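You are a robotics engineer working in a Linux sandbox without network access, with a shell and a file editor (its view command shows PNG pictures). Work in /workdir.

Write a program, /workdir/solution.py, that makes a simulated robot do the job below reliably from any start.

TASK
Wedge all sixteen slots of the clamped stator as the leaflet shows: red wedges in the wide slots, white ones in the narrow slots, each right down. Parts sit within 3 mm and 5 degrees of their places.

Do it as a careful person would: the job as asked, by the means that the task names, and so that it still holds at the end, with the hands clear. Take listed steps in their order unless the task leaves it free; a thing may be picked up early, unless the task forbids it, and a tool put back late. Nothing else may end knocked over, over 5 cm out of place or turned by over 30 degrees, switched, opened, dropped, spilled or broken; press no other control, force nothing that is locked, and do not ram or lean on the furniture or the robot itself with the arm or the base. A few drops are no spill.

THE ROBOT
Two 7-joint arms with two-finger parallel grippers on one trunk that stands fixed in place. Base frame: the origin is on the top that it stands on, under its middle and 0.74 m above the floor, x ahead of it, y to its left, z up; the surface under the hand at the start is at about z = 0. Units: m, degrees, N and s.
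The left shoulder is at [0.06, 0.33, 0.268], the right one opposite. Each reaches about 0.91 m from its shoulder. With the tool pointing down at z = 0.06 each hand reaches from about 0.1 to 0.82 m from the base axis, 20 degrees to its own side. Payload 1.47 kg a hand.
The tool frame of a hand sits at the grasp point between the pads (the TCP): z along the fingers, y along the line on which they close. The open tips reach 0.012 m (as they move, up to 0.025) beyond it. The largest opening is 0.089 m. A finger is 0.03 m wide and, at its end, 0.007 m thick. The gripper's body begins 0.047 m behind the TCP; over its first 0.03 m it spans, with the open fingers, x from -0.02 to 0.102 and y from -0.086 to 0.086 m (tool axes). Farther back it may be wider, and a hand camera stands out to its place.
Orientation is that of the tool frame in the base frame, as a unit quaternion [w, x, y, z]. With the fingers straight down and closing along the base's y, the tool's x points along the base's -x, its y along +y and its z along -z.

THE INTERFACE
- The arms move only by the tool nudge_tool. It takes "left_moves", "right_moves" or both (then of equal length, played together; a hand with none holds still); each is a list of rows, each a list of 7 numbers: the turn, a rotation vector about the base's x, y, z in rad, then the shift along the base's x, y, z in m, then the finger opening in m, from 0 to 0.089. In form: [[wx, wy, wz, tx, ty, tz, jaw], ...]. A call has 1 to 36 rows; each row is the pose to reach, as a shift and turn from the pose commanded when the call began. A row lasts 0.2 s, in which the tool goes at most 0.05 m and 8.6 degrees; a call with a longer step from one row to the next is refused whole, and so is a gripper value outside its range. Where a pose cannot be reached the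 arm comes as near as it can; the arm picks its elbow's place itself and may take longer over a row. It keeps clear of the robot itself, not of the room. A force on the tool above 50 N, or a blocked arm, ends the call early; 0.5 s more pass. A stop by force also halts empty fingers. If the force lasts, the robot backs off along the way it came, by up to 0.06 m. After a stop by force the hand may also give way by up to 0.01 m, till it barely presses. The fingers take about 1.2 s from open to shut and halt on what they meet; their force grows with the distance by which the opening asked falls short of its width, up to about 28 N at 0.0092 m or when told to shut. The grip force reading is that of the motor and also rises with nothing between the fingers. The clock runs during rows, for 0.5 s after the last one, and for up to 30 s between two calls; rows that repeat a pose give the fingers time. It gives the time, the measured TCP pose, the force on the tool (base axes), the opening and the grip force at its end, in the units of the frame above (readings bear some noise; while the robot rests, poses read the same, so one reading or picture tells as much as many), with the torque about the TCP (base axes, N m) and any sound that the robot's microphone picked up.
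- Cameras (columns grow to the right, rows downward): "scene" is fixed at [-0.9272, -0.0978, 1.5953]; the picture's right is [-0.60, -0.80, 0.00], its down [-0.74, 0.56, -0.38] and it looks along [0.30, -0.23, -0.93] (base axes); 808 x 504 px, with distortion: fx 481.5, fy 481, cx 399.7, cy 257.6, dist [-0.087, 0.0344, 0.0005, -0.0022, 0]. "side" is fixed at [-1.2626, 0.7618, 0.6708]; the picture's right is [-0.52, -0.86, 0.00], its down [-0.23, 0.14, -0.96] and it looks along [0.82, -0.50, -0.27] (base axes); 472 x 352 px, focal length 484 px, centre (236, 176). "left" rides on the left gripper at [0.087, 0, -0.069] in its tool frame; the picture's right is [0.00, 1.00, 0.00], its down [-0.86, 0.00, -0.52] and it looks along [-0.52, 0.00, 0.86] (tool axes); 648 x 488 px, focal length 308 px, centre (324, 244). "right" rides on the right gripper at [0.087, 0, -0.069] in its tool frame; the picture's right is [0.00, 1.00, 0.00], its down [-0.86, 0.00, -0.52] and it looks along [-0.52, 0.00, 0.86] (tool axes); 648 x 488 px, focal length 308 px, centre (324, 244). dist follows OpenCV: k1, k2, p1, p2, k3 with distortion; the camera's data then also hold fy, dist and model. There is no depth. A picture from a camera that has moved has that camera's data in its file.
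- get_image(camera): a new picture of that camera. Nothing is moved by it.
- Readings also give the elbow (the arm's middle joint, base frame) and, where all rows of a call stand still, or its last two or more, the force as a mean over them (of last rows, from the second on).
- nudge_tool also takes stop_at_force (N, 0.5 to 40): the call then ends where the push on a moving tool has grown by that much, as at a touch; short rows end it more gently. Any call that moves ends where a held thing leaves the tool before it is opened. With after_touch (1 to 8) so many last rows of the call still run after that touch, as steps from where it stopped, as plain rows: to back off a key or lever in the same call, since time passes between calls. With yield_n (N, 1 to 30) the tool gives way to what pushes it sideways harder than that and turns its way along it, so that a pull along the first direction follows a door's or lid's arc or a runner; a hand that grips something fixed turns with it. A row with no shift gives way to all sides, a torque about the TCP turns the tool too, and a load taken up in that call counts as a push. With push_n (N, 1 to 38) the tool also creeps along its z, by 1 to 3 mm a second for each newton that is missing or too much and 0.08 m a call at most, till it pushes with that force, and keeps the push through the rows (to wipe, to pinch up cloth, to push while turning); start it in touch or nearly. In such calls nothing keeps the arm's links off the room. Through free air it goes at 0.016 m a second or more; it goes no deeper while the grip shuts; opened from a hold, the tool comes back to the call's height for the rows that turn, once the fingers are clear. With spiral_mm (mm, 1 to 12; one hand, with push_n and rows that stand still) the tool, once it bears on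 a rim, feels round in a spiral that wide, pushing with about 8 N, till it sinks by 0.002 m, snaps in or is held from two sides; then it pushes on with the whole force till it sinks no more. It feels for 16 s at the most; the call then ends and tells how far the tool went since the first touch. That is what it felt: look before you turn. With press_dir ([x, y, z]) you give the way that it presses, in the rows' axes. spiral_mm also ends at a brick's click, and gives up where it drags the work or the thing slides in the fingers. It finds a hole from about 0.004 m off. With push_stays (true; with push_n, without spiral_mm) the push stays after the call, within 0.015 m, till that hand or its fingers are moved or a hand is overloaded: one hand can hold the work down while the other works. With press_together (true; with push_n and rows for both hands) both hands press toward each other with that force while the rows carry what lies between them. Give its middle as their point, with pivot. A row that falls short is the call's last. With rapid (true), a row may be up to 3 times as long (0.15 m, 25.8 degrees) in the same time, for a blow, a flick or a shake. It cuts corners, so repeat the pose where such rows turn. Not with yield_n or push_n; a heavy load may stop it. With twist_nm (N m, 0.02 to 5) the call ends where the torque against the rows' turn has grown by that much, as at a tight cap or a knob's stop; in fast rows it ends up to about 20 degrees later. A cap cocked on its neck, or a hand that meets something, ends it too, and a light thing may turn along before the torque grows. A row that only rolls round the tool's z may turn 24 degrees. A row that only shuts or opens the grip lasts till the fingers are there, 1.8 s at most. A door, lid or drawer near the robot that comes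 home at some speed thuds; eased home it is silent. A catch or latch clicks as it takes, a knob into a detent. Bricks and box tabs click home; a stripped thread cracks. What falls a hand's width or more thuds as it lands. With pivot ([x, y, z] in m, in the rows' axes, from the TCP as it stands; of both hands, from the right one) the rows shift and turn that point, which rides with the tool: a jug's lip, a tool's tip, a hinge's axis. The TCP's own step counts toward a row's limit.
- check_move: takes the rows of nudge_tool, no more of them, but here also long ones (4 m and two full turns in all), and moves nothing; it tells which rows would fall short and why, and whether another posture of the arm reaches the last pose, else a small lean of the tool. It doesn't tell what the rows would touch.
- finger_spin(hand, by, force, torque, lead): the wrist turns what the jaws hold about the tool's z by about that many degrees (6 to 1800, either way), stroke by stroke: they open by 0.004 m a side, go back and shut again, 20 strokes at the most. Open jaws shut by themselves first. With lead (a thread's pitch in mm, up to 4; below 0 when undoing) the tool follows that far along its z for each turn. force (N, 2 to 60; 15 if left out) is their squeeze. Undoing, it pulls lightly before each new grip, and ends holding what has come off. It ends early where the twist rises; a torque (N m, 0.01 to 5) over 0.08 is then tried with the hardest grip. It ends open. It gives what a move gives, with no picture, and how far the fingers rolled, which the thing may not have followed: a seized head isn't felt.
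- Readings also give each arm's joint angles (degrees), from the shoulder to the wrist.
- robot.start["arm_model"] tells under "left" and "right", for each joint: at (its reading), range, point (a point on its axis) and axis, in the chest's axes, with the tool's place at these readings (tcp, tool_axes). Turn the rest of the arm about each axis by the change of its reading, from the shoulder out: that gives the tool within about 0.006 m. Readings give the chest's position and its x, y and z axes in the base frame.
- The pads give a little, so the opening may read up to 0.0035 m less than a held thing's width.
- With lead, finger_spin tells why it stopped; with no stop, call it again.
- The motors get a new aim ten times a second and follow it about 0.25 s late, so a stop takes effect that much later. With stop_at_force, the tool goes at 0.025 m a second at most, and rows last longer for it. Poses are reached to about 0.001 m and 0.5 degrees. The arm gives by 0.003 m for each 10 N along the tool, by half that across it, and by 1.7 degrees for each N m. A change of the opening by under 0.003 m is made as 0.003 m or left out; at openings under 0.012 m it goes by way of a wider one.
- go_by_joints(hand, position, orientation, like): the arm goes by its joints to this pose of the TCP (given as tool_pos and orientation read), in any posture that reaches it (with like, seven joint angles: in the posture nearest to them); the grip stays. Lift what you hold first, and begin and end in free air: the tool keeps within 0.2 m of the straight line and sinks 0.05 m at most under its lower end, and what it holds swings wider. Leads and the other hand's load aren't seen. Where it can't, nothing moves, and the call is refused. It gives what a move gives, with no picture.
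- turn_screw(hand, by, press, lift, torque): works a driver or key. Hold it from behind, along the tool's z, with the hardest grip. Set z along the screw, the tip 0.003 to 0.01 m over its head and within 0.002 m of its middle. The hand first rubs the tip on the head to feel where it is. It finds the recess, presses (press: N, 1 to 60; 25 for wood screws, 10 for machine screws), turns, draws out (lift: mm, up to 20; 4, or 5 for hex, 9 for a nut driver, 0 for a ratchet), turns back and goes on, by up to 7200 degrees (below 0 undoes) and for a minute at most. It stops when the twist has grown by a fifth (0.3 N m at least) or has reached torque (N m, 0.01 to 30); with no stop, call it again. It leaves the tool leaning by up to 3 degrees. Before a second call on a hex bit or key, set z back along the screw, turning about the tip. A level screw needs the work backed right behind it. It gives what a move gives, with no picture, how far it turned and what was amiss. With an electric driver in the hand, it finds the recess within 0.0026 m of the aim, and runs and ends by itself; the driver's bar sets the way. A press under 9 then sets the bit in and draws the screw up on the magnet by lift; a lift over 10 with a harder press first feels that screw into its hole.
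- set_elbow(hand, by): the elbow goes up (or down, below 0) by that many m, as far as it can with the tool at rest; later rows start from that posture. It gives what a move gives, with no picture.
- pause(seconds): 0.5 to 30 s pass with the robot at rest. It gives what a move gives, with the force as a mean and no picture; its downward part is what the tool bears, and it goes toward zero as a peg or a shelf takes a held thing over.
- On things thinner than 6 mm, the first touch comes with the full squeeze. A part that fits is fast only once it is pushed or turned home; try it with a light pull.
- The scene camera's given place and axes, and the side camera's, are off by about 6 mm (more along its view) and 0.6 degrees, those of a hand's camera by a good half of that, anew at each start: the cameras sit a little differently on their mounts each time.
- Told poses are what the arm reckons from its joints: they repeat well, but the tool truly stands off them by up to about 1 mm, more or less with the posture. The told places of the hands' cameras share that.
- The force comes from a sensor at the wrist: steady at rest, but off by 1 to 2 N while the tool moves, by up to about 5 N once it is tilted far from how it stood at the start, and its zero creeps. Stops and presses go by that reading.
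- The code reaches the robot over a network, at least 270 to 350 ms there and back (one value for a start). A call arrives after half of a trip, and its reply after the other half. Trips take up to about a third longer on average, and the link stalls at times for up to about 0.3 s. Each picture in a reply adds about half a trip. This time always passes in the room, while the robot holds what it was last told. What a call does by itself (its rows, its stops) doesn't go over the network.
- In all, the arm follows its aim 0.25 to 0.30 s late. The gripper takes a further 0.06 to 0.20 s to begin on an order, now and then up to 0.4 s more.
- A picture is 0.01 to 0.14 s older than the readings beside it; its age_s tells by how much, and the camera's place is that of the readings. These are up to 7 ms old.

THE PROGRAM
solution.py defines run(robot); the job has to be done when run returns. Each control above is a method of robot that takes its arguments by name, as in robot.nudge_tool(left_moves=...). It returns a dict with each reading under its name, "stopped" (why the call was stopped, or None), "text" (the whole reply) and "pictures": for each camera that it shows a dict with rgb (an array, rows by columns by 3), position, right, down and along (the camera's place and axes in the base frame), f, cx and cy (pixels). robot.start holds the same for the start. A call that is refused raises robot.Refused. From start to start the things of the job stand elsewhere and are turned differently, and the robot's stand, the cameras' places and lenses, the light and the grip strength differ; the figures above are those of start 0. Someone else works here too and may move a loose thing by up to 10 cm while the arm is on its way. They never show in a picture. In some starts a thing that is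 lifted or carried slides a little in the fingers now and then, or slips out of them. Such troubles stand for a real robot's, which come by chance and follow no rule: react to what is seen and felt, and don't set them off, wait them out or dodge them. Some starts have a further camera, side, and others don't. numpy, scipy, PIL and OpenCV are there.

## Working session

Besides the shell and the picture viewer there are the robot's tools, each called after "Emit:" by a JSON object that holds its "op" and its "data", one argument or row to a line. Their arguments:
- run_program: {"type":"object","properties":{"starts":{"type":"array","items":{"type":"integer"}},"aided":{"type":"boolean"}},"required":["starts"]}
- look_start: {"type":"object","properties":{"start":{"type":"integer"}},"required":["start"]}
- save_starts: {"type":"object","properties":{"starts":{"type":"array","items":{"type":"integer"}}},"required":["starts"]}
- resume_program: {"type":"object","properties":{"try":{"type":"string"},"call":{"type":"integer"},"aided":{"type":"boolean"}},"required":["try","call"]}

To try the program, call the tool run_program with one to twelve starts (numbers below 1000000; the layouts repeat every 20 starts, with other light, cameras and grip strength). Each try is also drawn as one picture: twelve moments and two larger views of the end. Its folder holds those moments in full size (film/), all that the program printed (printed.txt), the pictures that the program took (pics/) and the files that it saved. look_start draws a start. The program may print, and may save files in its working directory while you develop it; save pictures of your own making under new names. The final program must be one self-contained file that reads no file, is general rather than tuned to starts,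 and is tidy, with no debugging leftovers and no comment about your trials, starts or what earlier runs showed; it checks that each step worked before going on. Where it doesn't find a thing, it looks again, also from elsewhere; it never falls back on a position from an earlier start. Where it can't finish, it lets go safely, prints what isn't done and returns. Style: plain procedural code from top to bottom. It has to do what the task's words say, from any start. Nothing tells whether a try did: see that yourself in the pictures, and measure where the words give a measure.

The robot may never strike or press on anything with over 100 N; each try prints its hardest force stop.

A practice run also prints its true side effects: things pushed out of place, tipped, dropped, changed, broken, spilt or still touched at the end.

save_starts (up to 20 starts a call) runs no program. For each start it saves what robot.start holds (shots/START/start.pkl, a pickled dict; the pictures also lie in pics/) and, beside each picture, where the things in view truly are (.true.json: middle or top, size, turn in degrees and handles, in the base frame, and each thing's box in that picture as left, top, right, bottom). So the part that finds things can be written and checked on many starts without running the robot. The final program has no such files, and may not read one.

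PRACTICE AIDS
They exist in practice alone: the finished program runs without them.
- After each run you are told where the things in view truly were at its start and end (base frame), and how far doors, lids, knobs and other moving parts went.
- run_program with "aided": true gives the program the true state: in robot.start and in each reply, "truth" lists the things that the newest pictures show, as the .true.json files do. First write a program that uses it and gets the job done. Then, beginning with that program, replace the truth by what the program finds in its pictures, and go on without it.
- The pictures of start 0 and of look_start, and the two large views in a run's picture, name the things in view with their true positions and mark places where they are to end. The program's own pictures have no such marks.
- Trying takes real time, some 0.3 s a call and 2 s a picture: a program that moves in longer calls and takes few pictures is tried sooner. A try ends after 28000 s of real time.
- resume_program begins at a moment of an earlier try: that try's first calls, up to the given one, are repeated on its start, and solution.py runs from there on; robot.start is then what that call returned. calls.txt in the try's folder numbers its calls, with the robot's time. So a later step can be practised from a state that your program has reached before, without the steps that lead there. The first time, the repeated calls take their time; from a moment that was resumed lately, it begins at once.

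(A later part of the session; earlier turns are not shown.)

View /workdir/view/m0.png

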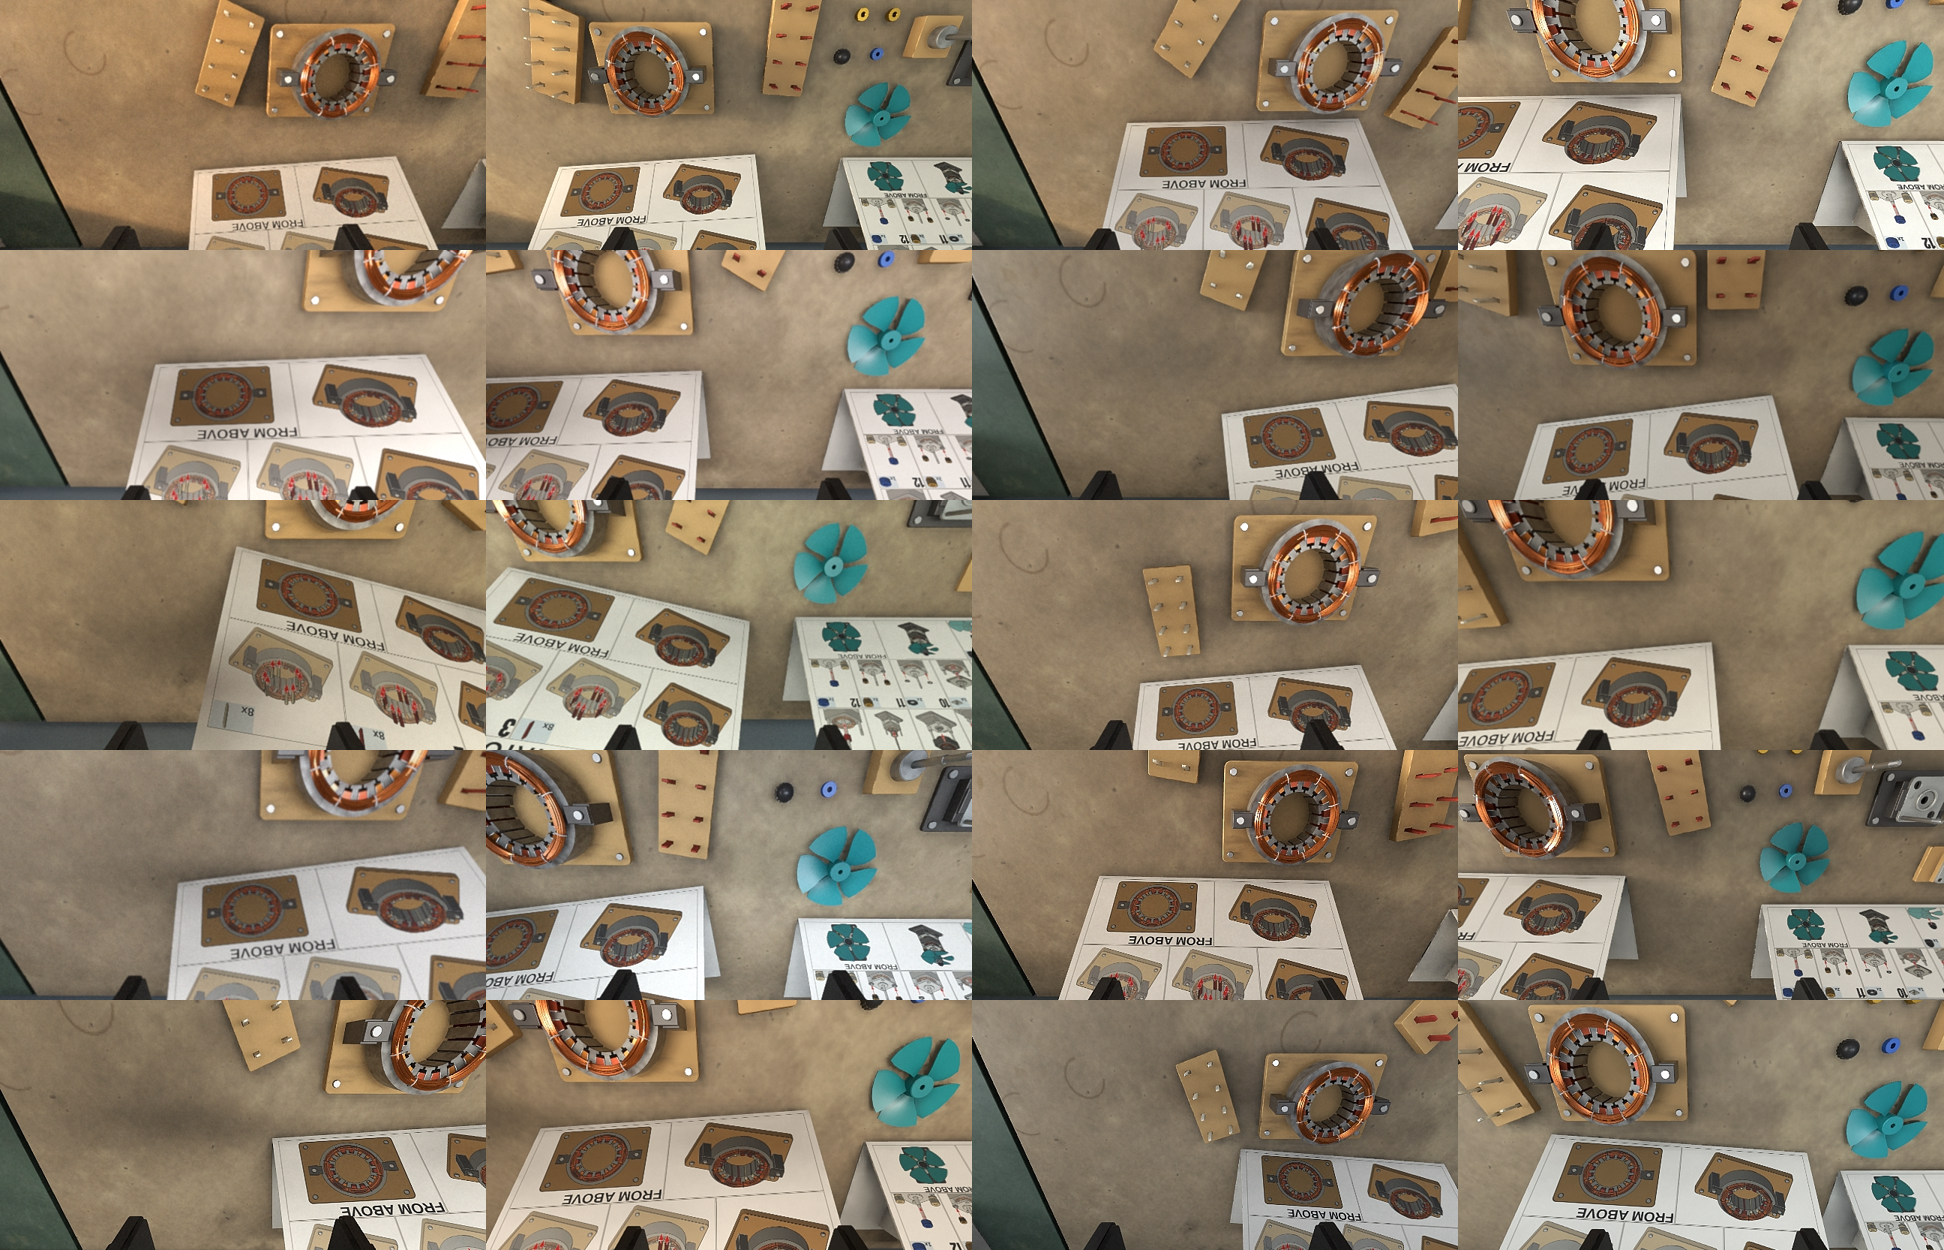

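View /workdir/view/m1.png

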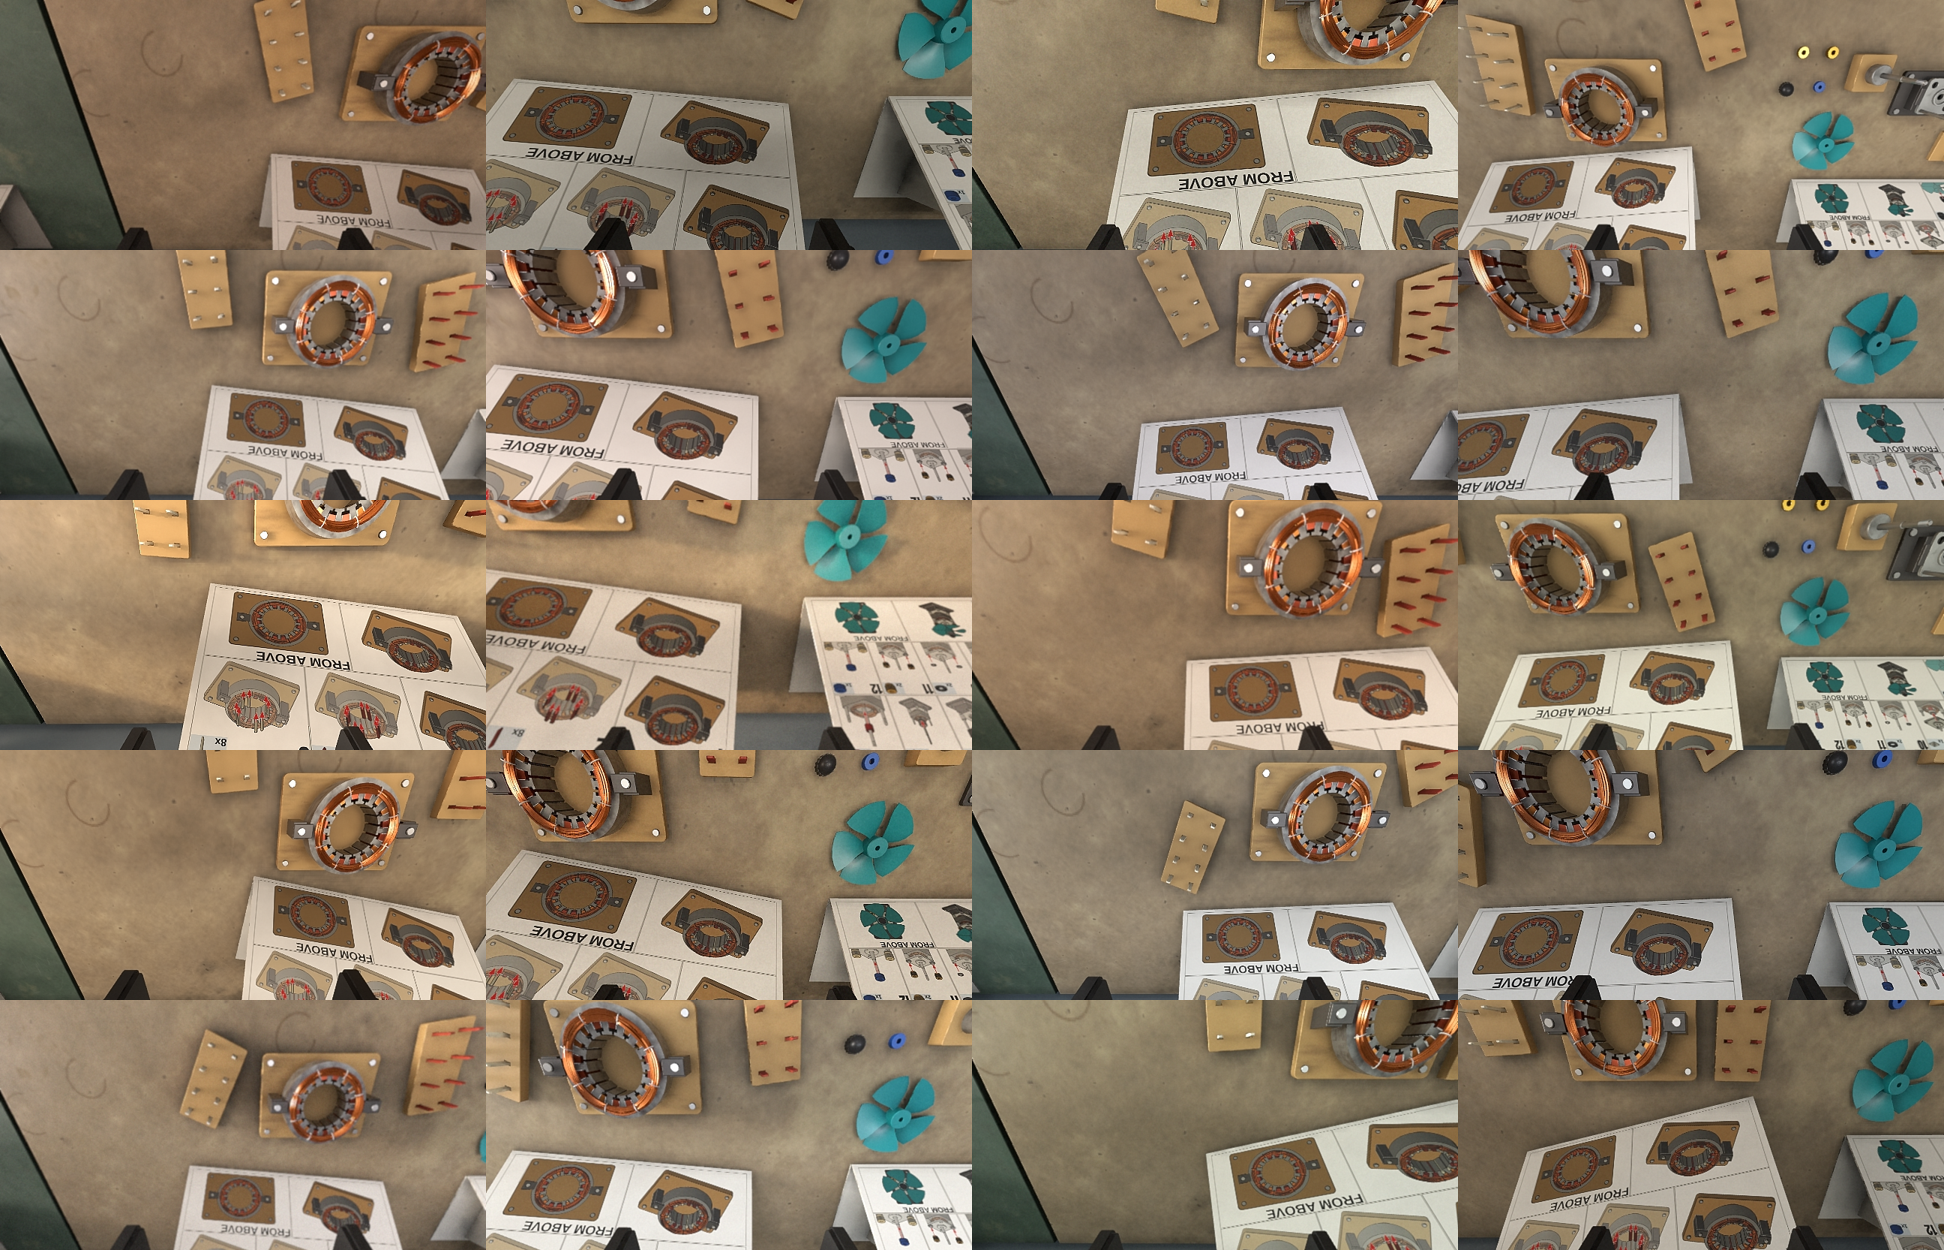

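View /workdir/view/ms.png

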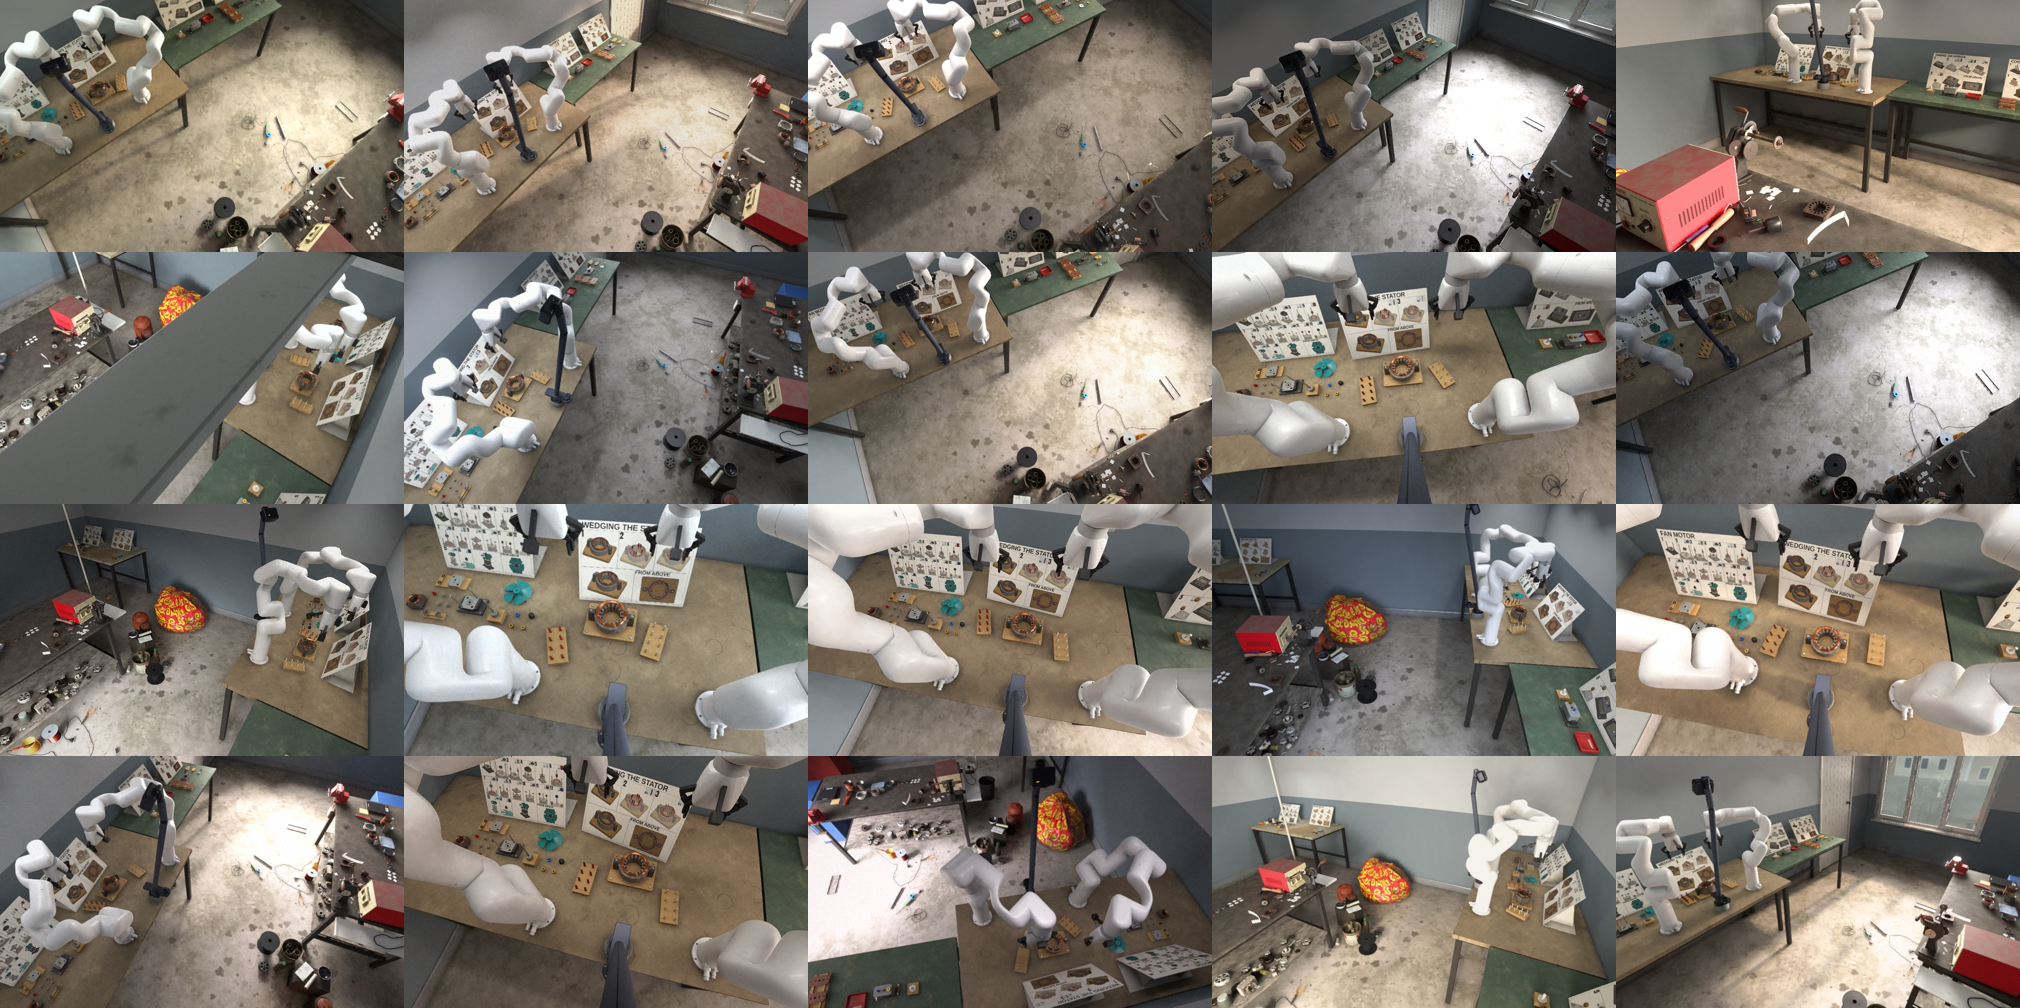

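```bash
cd /workdir; cat > lib0.py <<'EOF'
import numpy as np, cv2, pickle
from scipy.spatial.transform import Rotation as Rot
DOWN = np.diag([-1.0, 1.0, -1.0])
S = {}
def pose(hand):
    r = S['last']
    w, x, y, z = r[hand + '_orientation']
    return np.array(r[hand + '_tool_pos']), Rot.from_quat([x, y, z, w]).as_matrix()
def orient(yaw=0, pitch=0):
    return Rot.from_euler('z', yaw, degrees=True).as_matrix() @ Rot.from_euler('y', pitch, degrees=True).as_matrix() @ DOWN
def goto(robot, hand, p, R, jaw, step=0.03, hold=1, **kw):
    p0, R0 = pose(hand)
    d = np.array(p) - p0
    w = Rot.from_matrix(R @ R0.T).as_rotvec()
    n = int(max(1, np.ceil(np.linalg.norm(d) / step), np.ceil(np.degrees(np.linalg.norm(w)) / 8)))
    rows = [list(w * k / n) + list(d * k / n) + [jaw] for k in range(1, n + 1)]
    rows += [rows[-1]] * hold
    S['last'] = robot.nudge_tool(**{hand + '_moves': [[float(v) for v in r] for r in rows]}, **kw)
    return S['last']
def snap(robot, cam, name):
    r = robot.get_image(camera=cam)
    pic = r['pictures'][cam]
    cv2.imwrite(name + '.png', pic['rgb'][:, :, ::-1])
    pickle.dump((pic, {k: v for k, v in S['last'].items() if k != 'pictures'}), open(name + '.pkl', 'wb'))
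    return pic
EOF
cat lib0.py > solution.py; cat >> solution.py <<'EOF'
def run(robot):
    S['last'] = robot.start
    r = goto(robot, 'left', [0.25, 0.30, 0.30], orient(), 0.089)
    print(r['text'], list(r['pictures']), [k for k in r])
    h = 'right'
    for i, (p, yaw, pitch) in enumerate([
        ([0.36, -0.085, 0.20], 0, 0),
        ([0.42, -0.16, 0.22], 0, -25),
        ([0.42, -0.05, 0.22], 0, -25),
        ([0.42, 0.05, 0.22], 0, -25),
        ([0.38, 0.0, 0.14], 0, -25),
        ([0.38, -0.17, 0.14], 0, -25),
        ([0.31, -0.085, 0.15], 0, 31),
        ([0.31, -0.085, 0.11], 0, 31),
        ([0.29, -0.085, 0.11], 0, 0),
        ([0.29, -0.085, 0.11], 90, 0),
        ([0.30, -0.25, 0.13], 0, 0),
        ([0.30, -0.25, 0.08], -22, 0),
        ([0.30, -0.25, 0.08], -22, 31),
        ([0.25, -0.25, 0.08], 68, 0),
        ([0.25, -0.25, 0.2], 0, 0),
        ([0.27, 0.13, 0.2], 0, 0),
        ([0.27, 0.13, 0.08], 0, 0),
        ([0.29, 0.13, 0.08], 0, 31),
        ]):
        r = goto(robot, h, p, orient(yaw, pitch), 0.089)
        print(i, r['stopped'], r[h + '_tool_pos'], r[h + '_joint angles'], r['clock'], list(r['pictures']))
        snap(robot, h, f'e{i:02d}')
EOF
```

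```text
(no output)
```

Emit:
{"op": "run_program", "data": {
  "starts": [0],
  "aided": true
}}

```text
start 0: the program ran to its end; ended at 56 s after 37 calls; force stops 0; side effects: none; picture: runs/003_start0/film.png
truly, at the start (base frame, m): wide wedge middle [0.19, 0.153, 0.026], turned -94.0 degrees; wide wedge middle [0.187, 0.115, 0.026], turned -94.0 degrees; narrow wedge middle [0.207, -0.216, 0.026], turned -112.0 degrees; narrow wedge middle [0.193, -0.251, 0.026], turned -112.0 degrees; wide wedge middle [0.225, 0.15, 0.026], turned -94.0 degrees; wide wedge middle [0.223, 0.112, 0.026], turned -94.0 degrees; narrow wedge middle [0.241, -0.229, 0.026], turned -112.0 degrees; narrow wedge middle [0.227, -0.264, 0.026], turned -112.0 degrees; wide wedge middle [0.261, 0.148, 0.026], turned -94.0 degrees; wide wedge middle [0.259, 0.11, 0.026], turned -94.0 degrees; narrow wedge middle [0.274, -0.242, 0.026], turned -112.0 degrees; narrow wedge middle [0.26, -0.278, 0.026], turned -112.0 degrees; wide wedge middle [0.297, 0.145, 0.026], turned -94.0 degrees; wide wedge middle [0.295, 0.107, 0.026], turned -94.0 degrees; narrow wedge middle [0.308, -0.255, 0.026], turned -112.0 degrees; narrow wedge middle [0.294, -0.291, 0.026], turned -112.0 degrees
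truly, at the end (base frame, m): wide wedge middle [0.19, 0.153, 0.026], turned -94.0 degrees; wide wedge middle [0.187, 0.115, 0.026], turned -94.0 degrees; narrow wedge middle [0.207, -0.216, 0.026], turned -112.0 degrees; narrow wedge middle [0.193, -0.251, 0.026], turned -112.0 degrees; wide wedge middle [0.225, 0.15, 0.026], turned -94.0 degrees; wide wedge middle [0.223, 0.112, 0.026], turned -94.0 degrees; narrow wedge middle [0.241, -0.229, 0.026], turned -112.0 degrees; narrow wedge middle [0.227, -0.264, 0.026], turned -112.0 degrees; wide wedge middle [0.261, 0.148, 0.026], turned -94.0 degrees; wide wedge middle [0.259, 0.11, 0.026], turned -94.0 degrees; narrow wedge middle [0.274, -0.242, 0.026], turned -112.0 degrees; narrow wedge middle [0.26, -0.278, 0.026], turned -112.0 degrees; wide wedge middle [0.297, 0.145, 0.026], turned -94.0 degrees; wide wedge middle [0.295, 0.107, 0.026], turned -94.0 degrees; narrow wedge middle [0.308, -0.255, 0.026], turned -112.0 degrees; narrow wedge middle [0.294, -0.291, 0.026], turned -112.0 degrees
os: [0.3136, -0.2342, 0.3751]
right_orientation: [-0.001, 0.0, 1.0, -0.001]
right_ft_force: [0.0, 0.0, 0.0]
right_wrist_torque: [0.0, 0.0, 0.0]
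right_width: 0.0888
right_gripper_force: 0.1
right_joint angles: [61.4, -44.7, -23.8, 125.5, -16.6, 96.5, -137.9]
right_elbow: [-0.0038, -0.4909, 0.5099]
left joints allow a turn about the tool's z of: [120.0, -240.0]
chest position: [0.0, 0.0001, 0.2679]
chest axes: [[1.0, 0.0001, 0.0], [-0.0001, 1.0, 0.0], [0.0, 0.0, 1.0]] [] ['stopped', 'text', 'clock', 'left_tool_pos', 'left_orientation', 'left_ft_force', 'left_wrist_torque', 'left_width', 'left_gripper_force', 'left_joint angles', 'left_elbow', 'right_tool_pos', 'right_orientation', 'right_ft_force', 'right_wrist_torque', 'right_width', 'right_gripper_force', 'right_joint angles', 'right_elbow', "left joints allow a turn about the tool's z of", 'chest position', 'chest axes', 'truth', 'pictures']
0 None [0.36, -0.0851, 0.1996] [69.6, -15.7, -28.7, 136.1, -8.9, 58.3, -133.5] 5.6 []
1 None [0.4197, -0.1601, 0.2207] [55.9, -30.2, -25.4, 150.7, -39.3, 41.0, -122.3] 8.0 []
2 None [0.4198, -0.0503, 0.2195] [62.0, -13.5, -17.7, 138.1, -33.6, 41.1, -112.8] 10.5 []
3 None [0.4203, 0.0507, 0.2199] [65.3, 1.5, -12.5, 122.3, -28.7, 44.2, -108.5] 12.9 []
4 None [0.3797, -0.0005, 0.1403] [63.3, -2.2, -12.3, 140.2, -39.9, 31.9, -96.5] 15.3 []
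5 None [0.3809, -0.1701, 0.1401] [52.8, -27.4, -26.4, 162.6, -52.1, 28.8, -109.7] 18.4 []
6 None [0.3095, -0.0851, 0.1498] [78.8, 4.8, -45.9, 126.4, 19.7, 78.0, -156.6] 21.4 []
7 None [0.3106, -0.0851, 0.1101] [80.3, 11.5, -47.9, 128.0, 25.0, 74.1, -162.5] 23.4 []
8 None [0.2893, -0.0846, 0.11] [80.8, -17.4, -34.9, 153.2, -14.7, 42.4, -121.5] 25.9 []
9 None [0.2898, -0.0855, 0.1096] [127.0, -64.7, -75.2, 147.8, -64.1, 76.2, -175.2] 29.8 []
10 None [0.2999, -0.2502, 0.1301] [78.8, -69.3, -58.9, 162.1, -54.9, 78.9, -116.6] 33.9 []
11 None [0.3003, -0.25, 0.08] [78.7, -60.6, -68.7, 165.1, -61.9, 67.3, -94.5] 36.1 []
12 None [0.3, -0.2499, 0.08] [92.6, -63.7, -87.0, 146.1, -41.5, 78.4, -110.5] 38.5 []
13 None [0.2502, -0.2498, 0.0804] [79.4, -88.0, -69.7, 172.4, -69.4, 90.7, -175.6] 42.5 []
14 None [0.2498, -0.2495, 0.2001] [77.6, -76.7, -39.4, 160.6, -38.3, 92.3, -114.4] 45.9 []
15 None [0.2703, 0.1297, 0.1996] [125.7, 18.1, -66.0, 111.3, 18.8, 62.2, -128.1] 50.2 []
16 None [0.2698, 0.1301, 0.0796] [114.9, 29.6, -52.8, 117.8, 32.0, 48.1, -137.1] 52.5 []
17 None [0.2901, 0.1296, 0.0806] [85.3, 40.0, -40.8, 96.3, 47.4, 82.0, -152.7] 55.1 []
```

```bash
cd /workdir; ls runs/003_start0 runs/003_start0/*/ | head -90; cat > mont.py <<'EOF'
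import sys
from PIL import Image
def mont(files, out, cols=3, scale=1.0, crop=None, rot=False):
    ims=[Image.open(f).convert('RGB') for f in files]
    if crop: ims=[i.crop(crop) for i in ims]
    if rot: ims=[i.rotate(180) for i in ims]
    ims=[i.resize((int(i.width*scale),int(i.height*scale)),Image.BICUBIC) for i in ims]
    w,h=ims[0].size
    M=Image.new('RGB',(w*cols,h*((len(ims)+cols-1)//cols)))
    for k,i in enumerate(ims): M.paste(i,((k%cols)*w,(k//cols)*h))
    M.save(out)
EOF
python3 -c "
from mont import *
import glob
d=glob.glob('runs/003_start0/**/e00.png',recursive=True)[0][:-7]
print(d)
mont([d+f'e{i:02d}.png' for i in range(6)],'view/a.png',3,1,rot=True)
mont([d+f'e{i:02d}.png' for i in range(6,10)],'view/b.png',2,1.5)
mont([d+f'e{i:02d}.png' for i in (10,11,12,13,16,17)],'view/c.png',3,1)
"
```

```text
runs/003_start0:
calls.txt
e00.pkl
e00.png
e01.pkl
e01.png
e02.pkl
e02.png
e03.pkl
e03.png
e04.pkl
e04.png
e05.pkl
e05.png
e06.pkl
e06.png
e07.pkl
e07.png
e08.pkl
e08.png
e09.pkl
e09.png
e10.pkl
e10.png
e11.pkl
e11.png
e12.pkl
e12.png
e13.pkl
e13.png
e14.pkl
e14.png
e15.pkl
e15.png
e16.pkl
e16.png
e17.pkl
e17.png
film
film.png
pics
printed.txt
solution.py

runs/003_start0/film/:
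00_0s.png
01_6s.png
02_11s.png
03_18s.png
04_23s.png
05_30s.png
06_30s.png
07_36s.png
08_43s.png
09_50s.png
10_55s.png
11_56s.png

runs/003_start0/pics/:
000_left.json
000_left.png
000_right.json
000_right.png
000_scene.json
000_scene.png
000_side.json
000_side.png
004_right.json
004_right.png
006_right.json
006_right.png
008_right.json
008_right.png
011_right.json
011_right.png
013_right.json
013_right.png
016_right.json
016_right.png
018_right.json
018_right.png
021_right.json
021_right.png
023_right.json
023_right.png
026_right.json
026_right.png
028_right.json
028_right.png
031_right.json
runs/003_start0/
```

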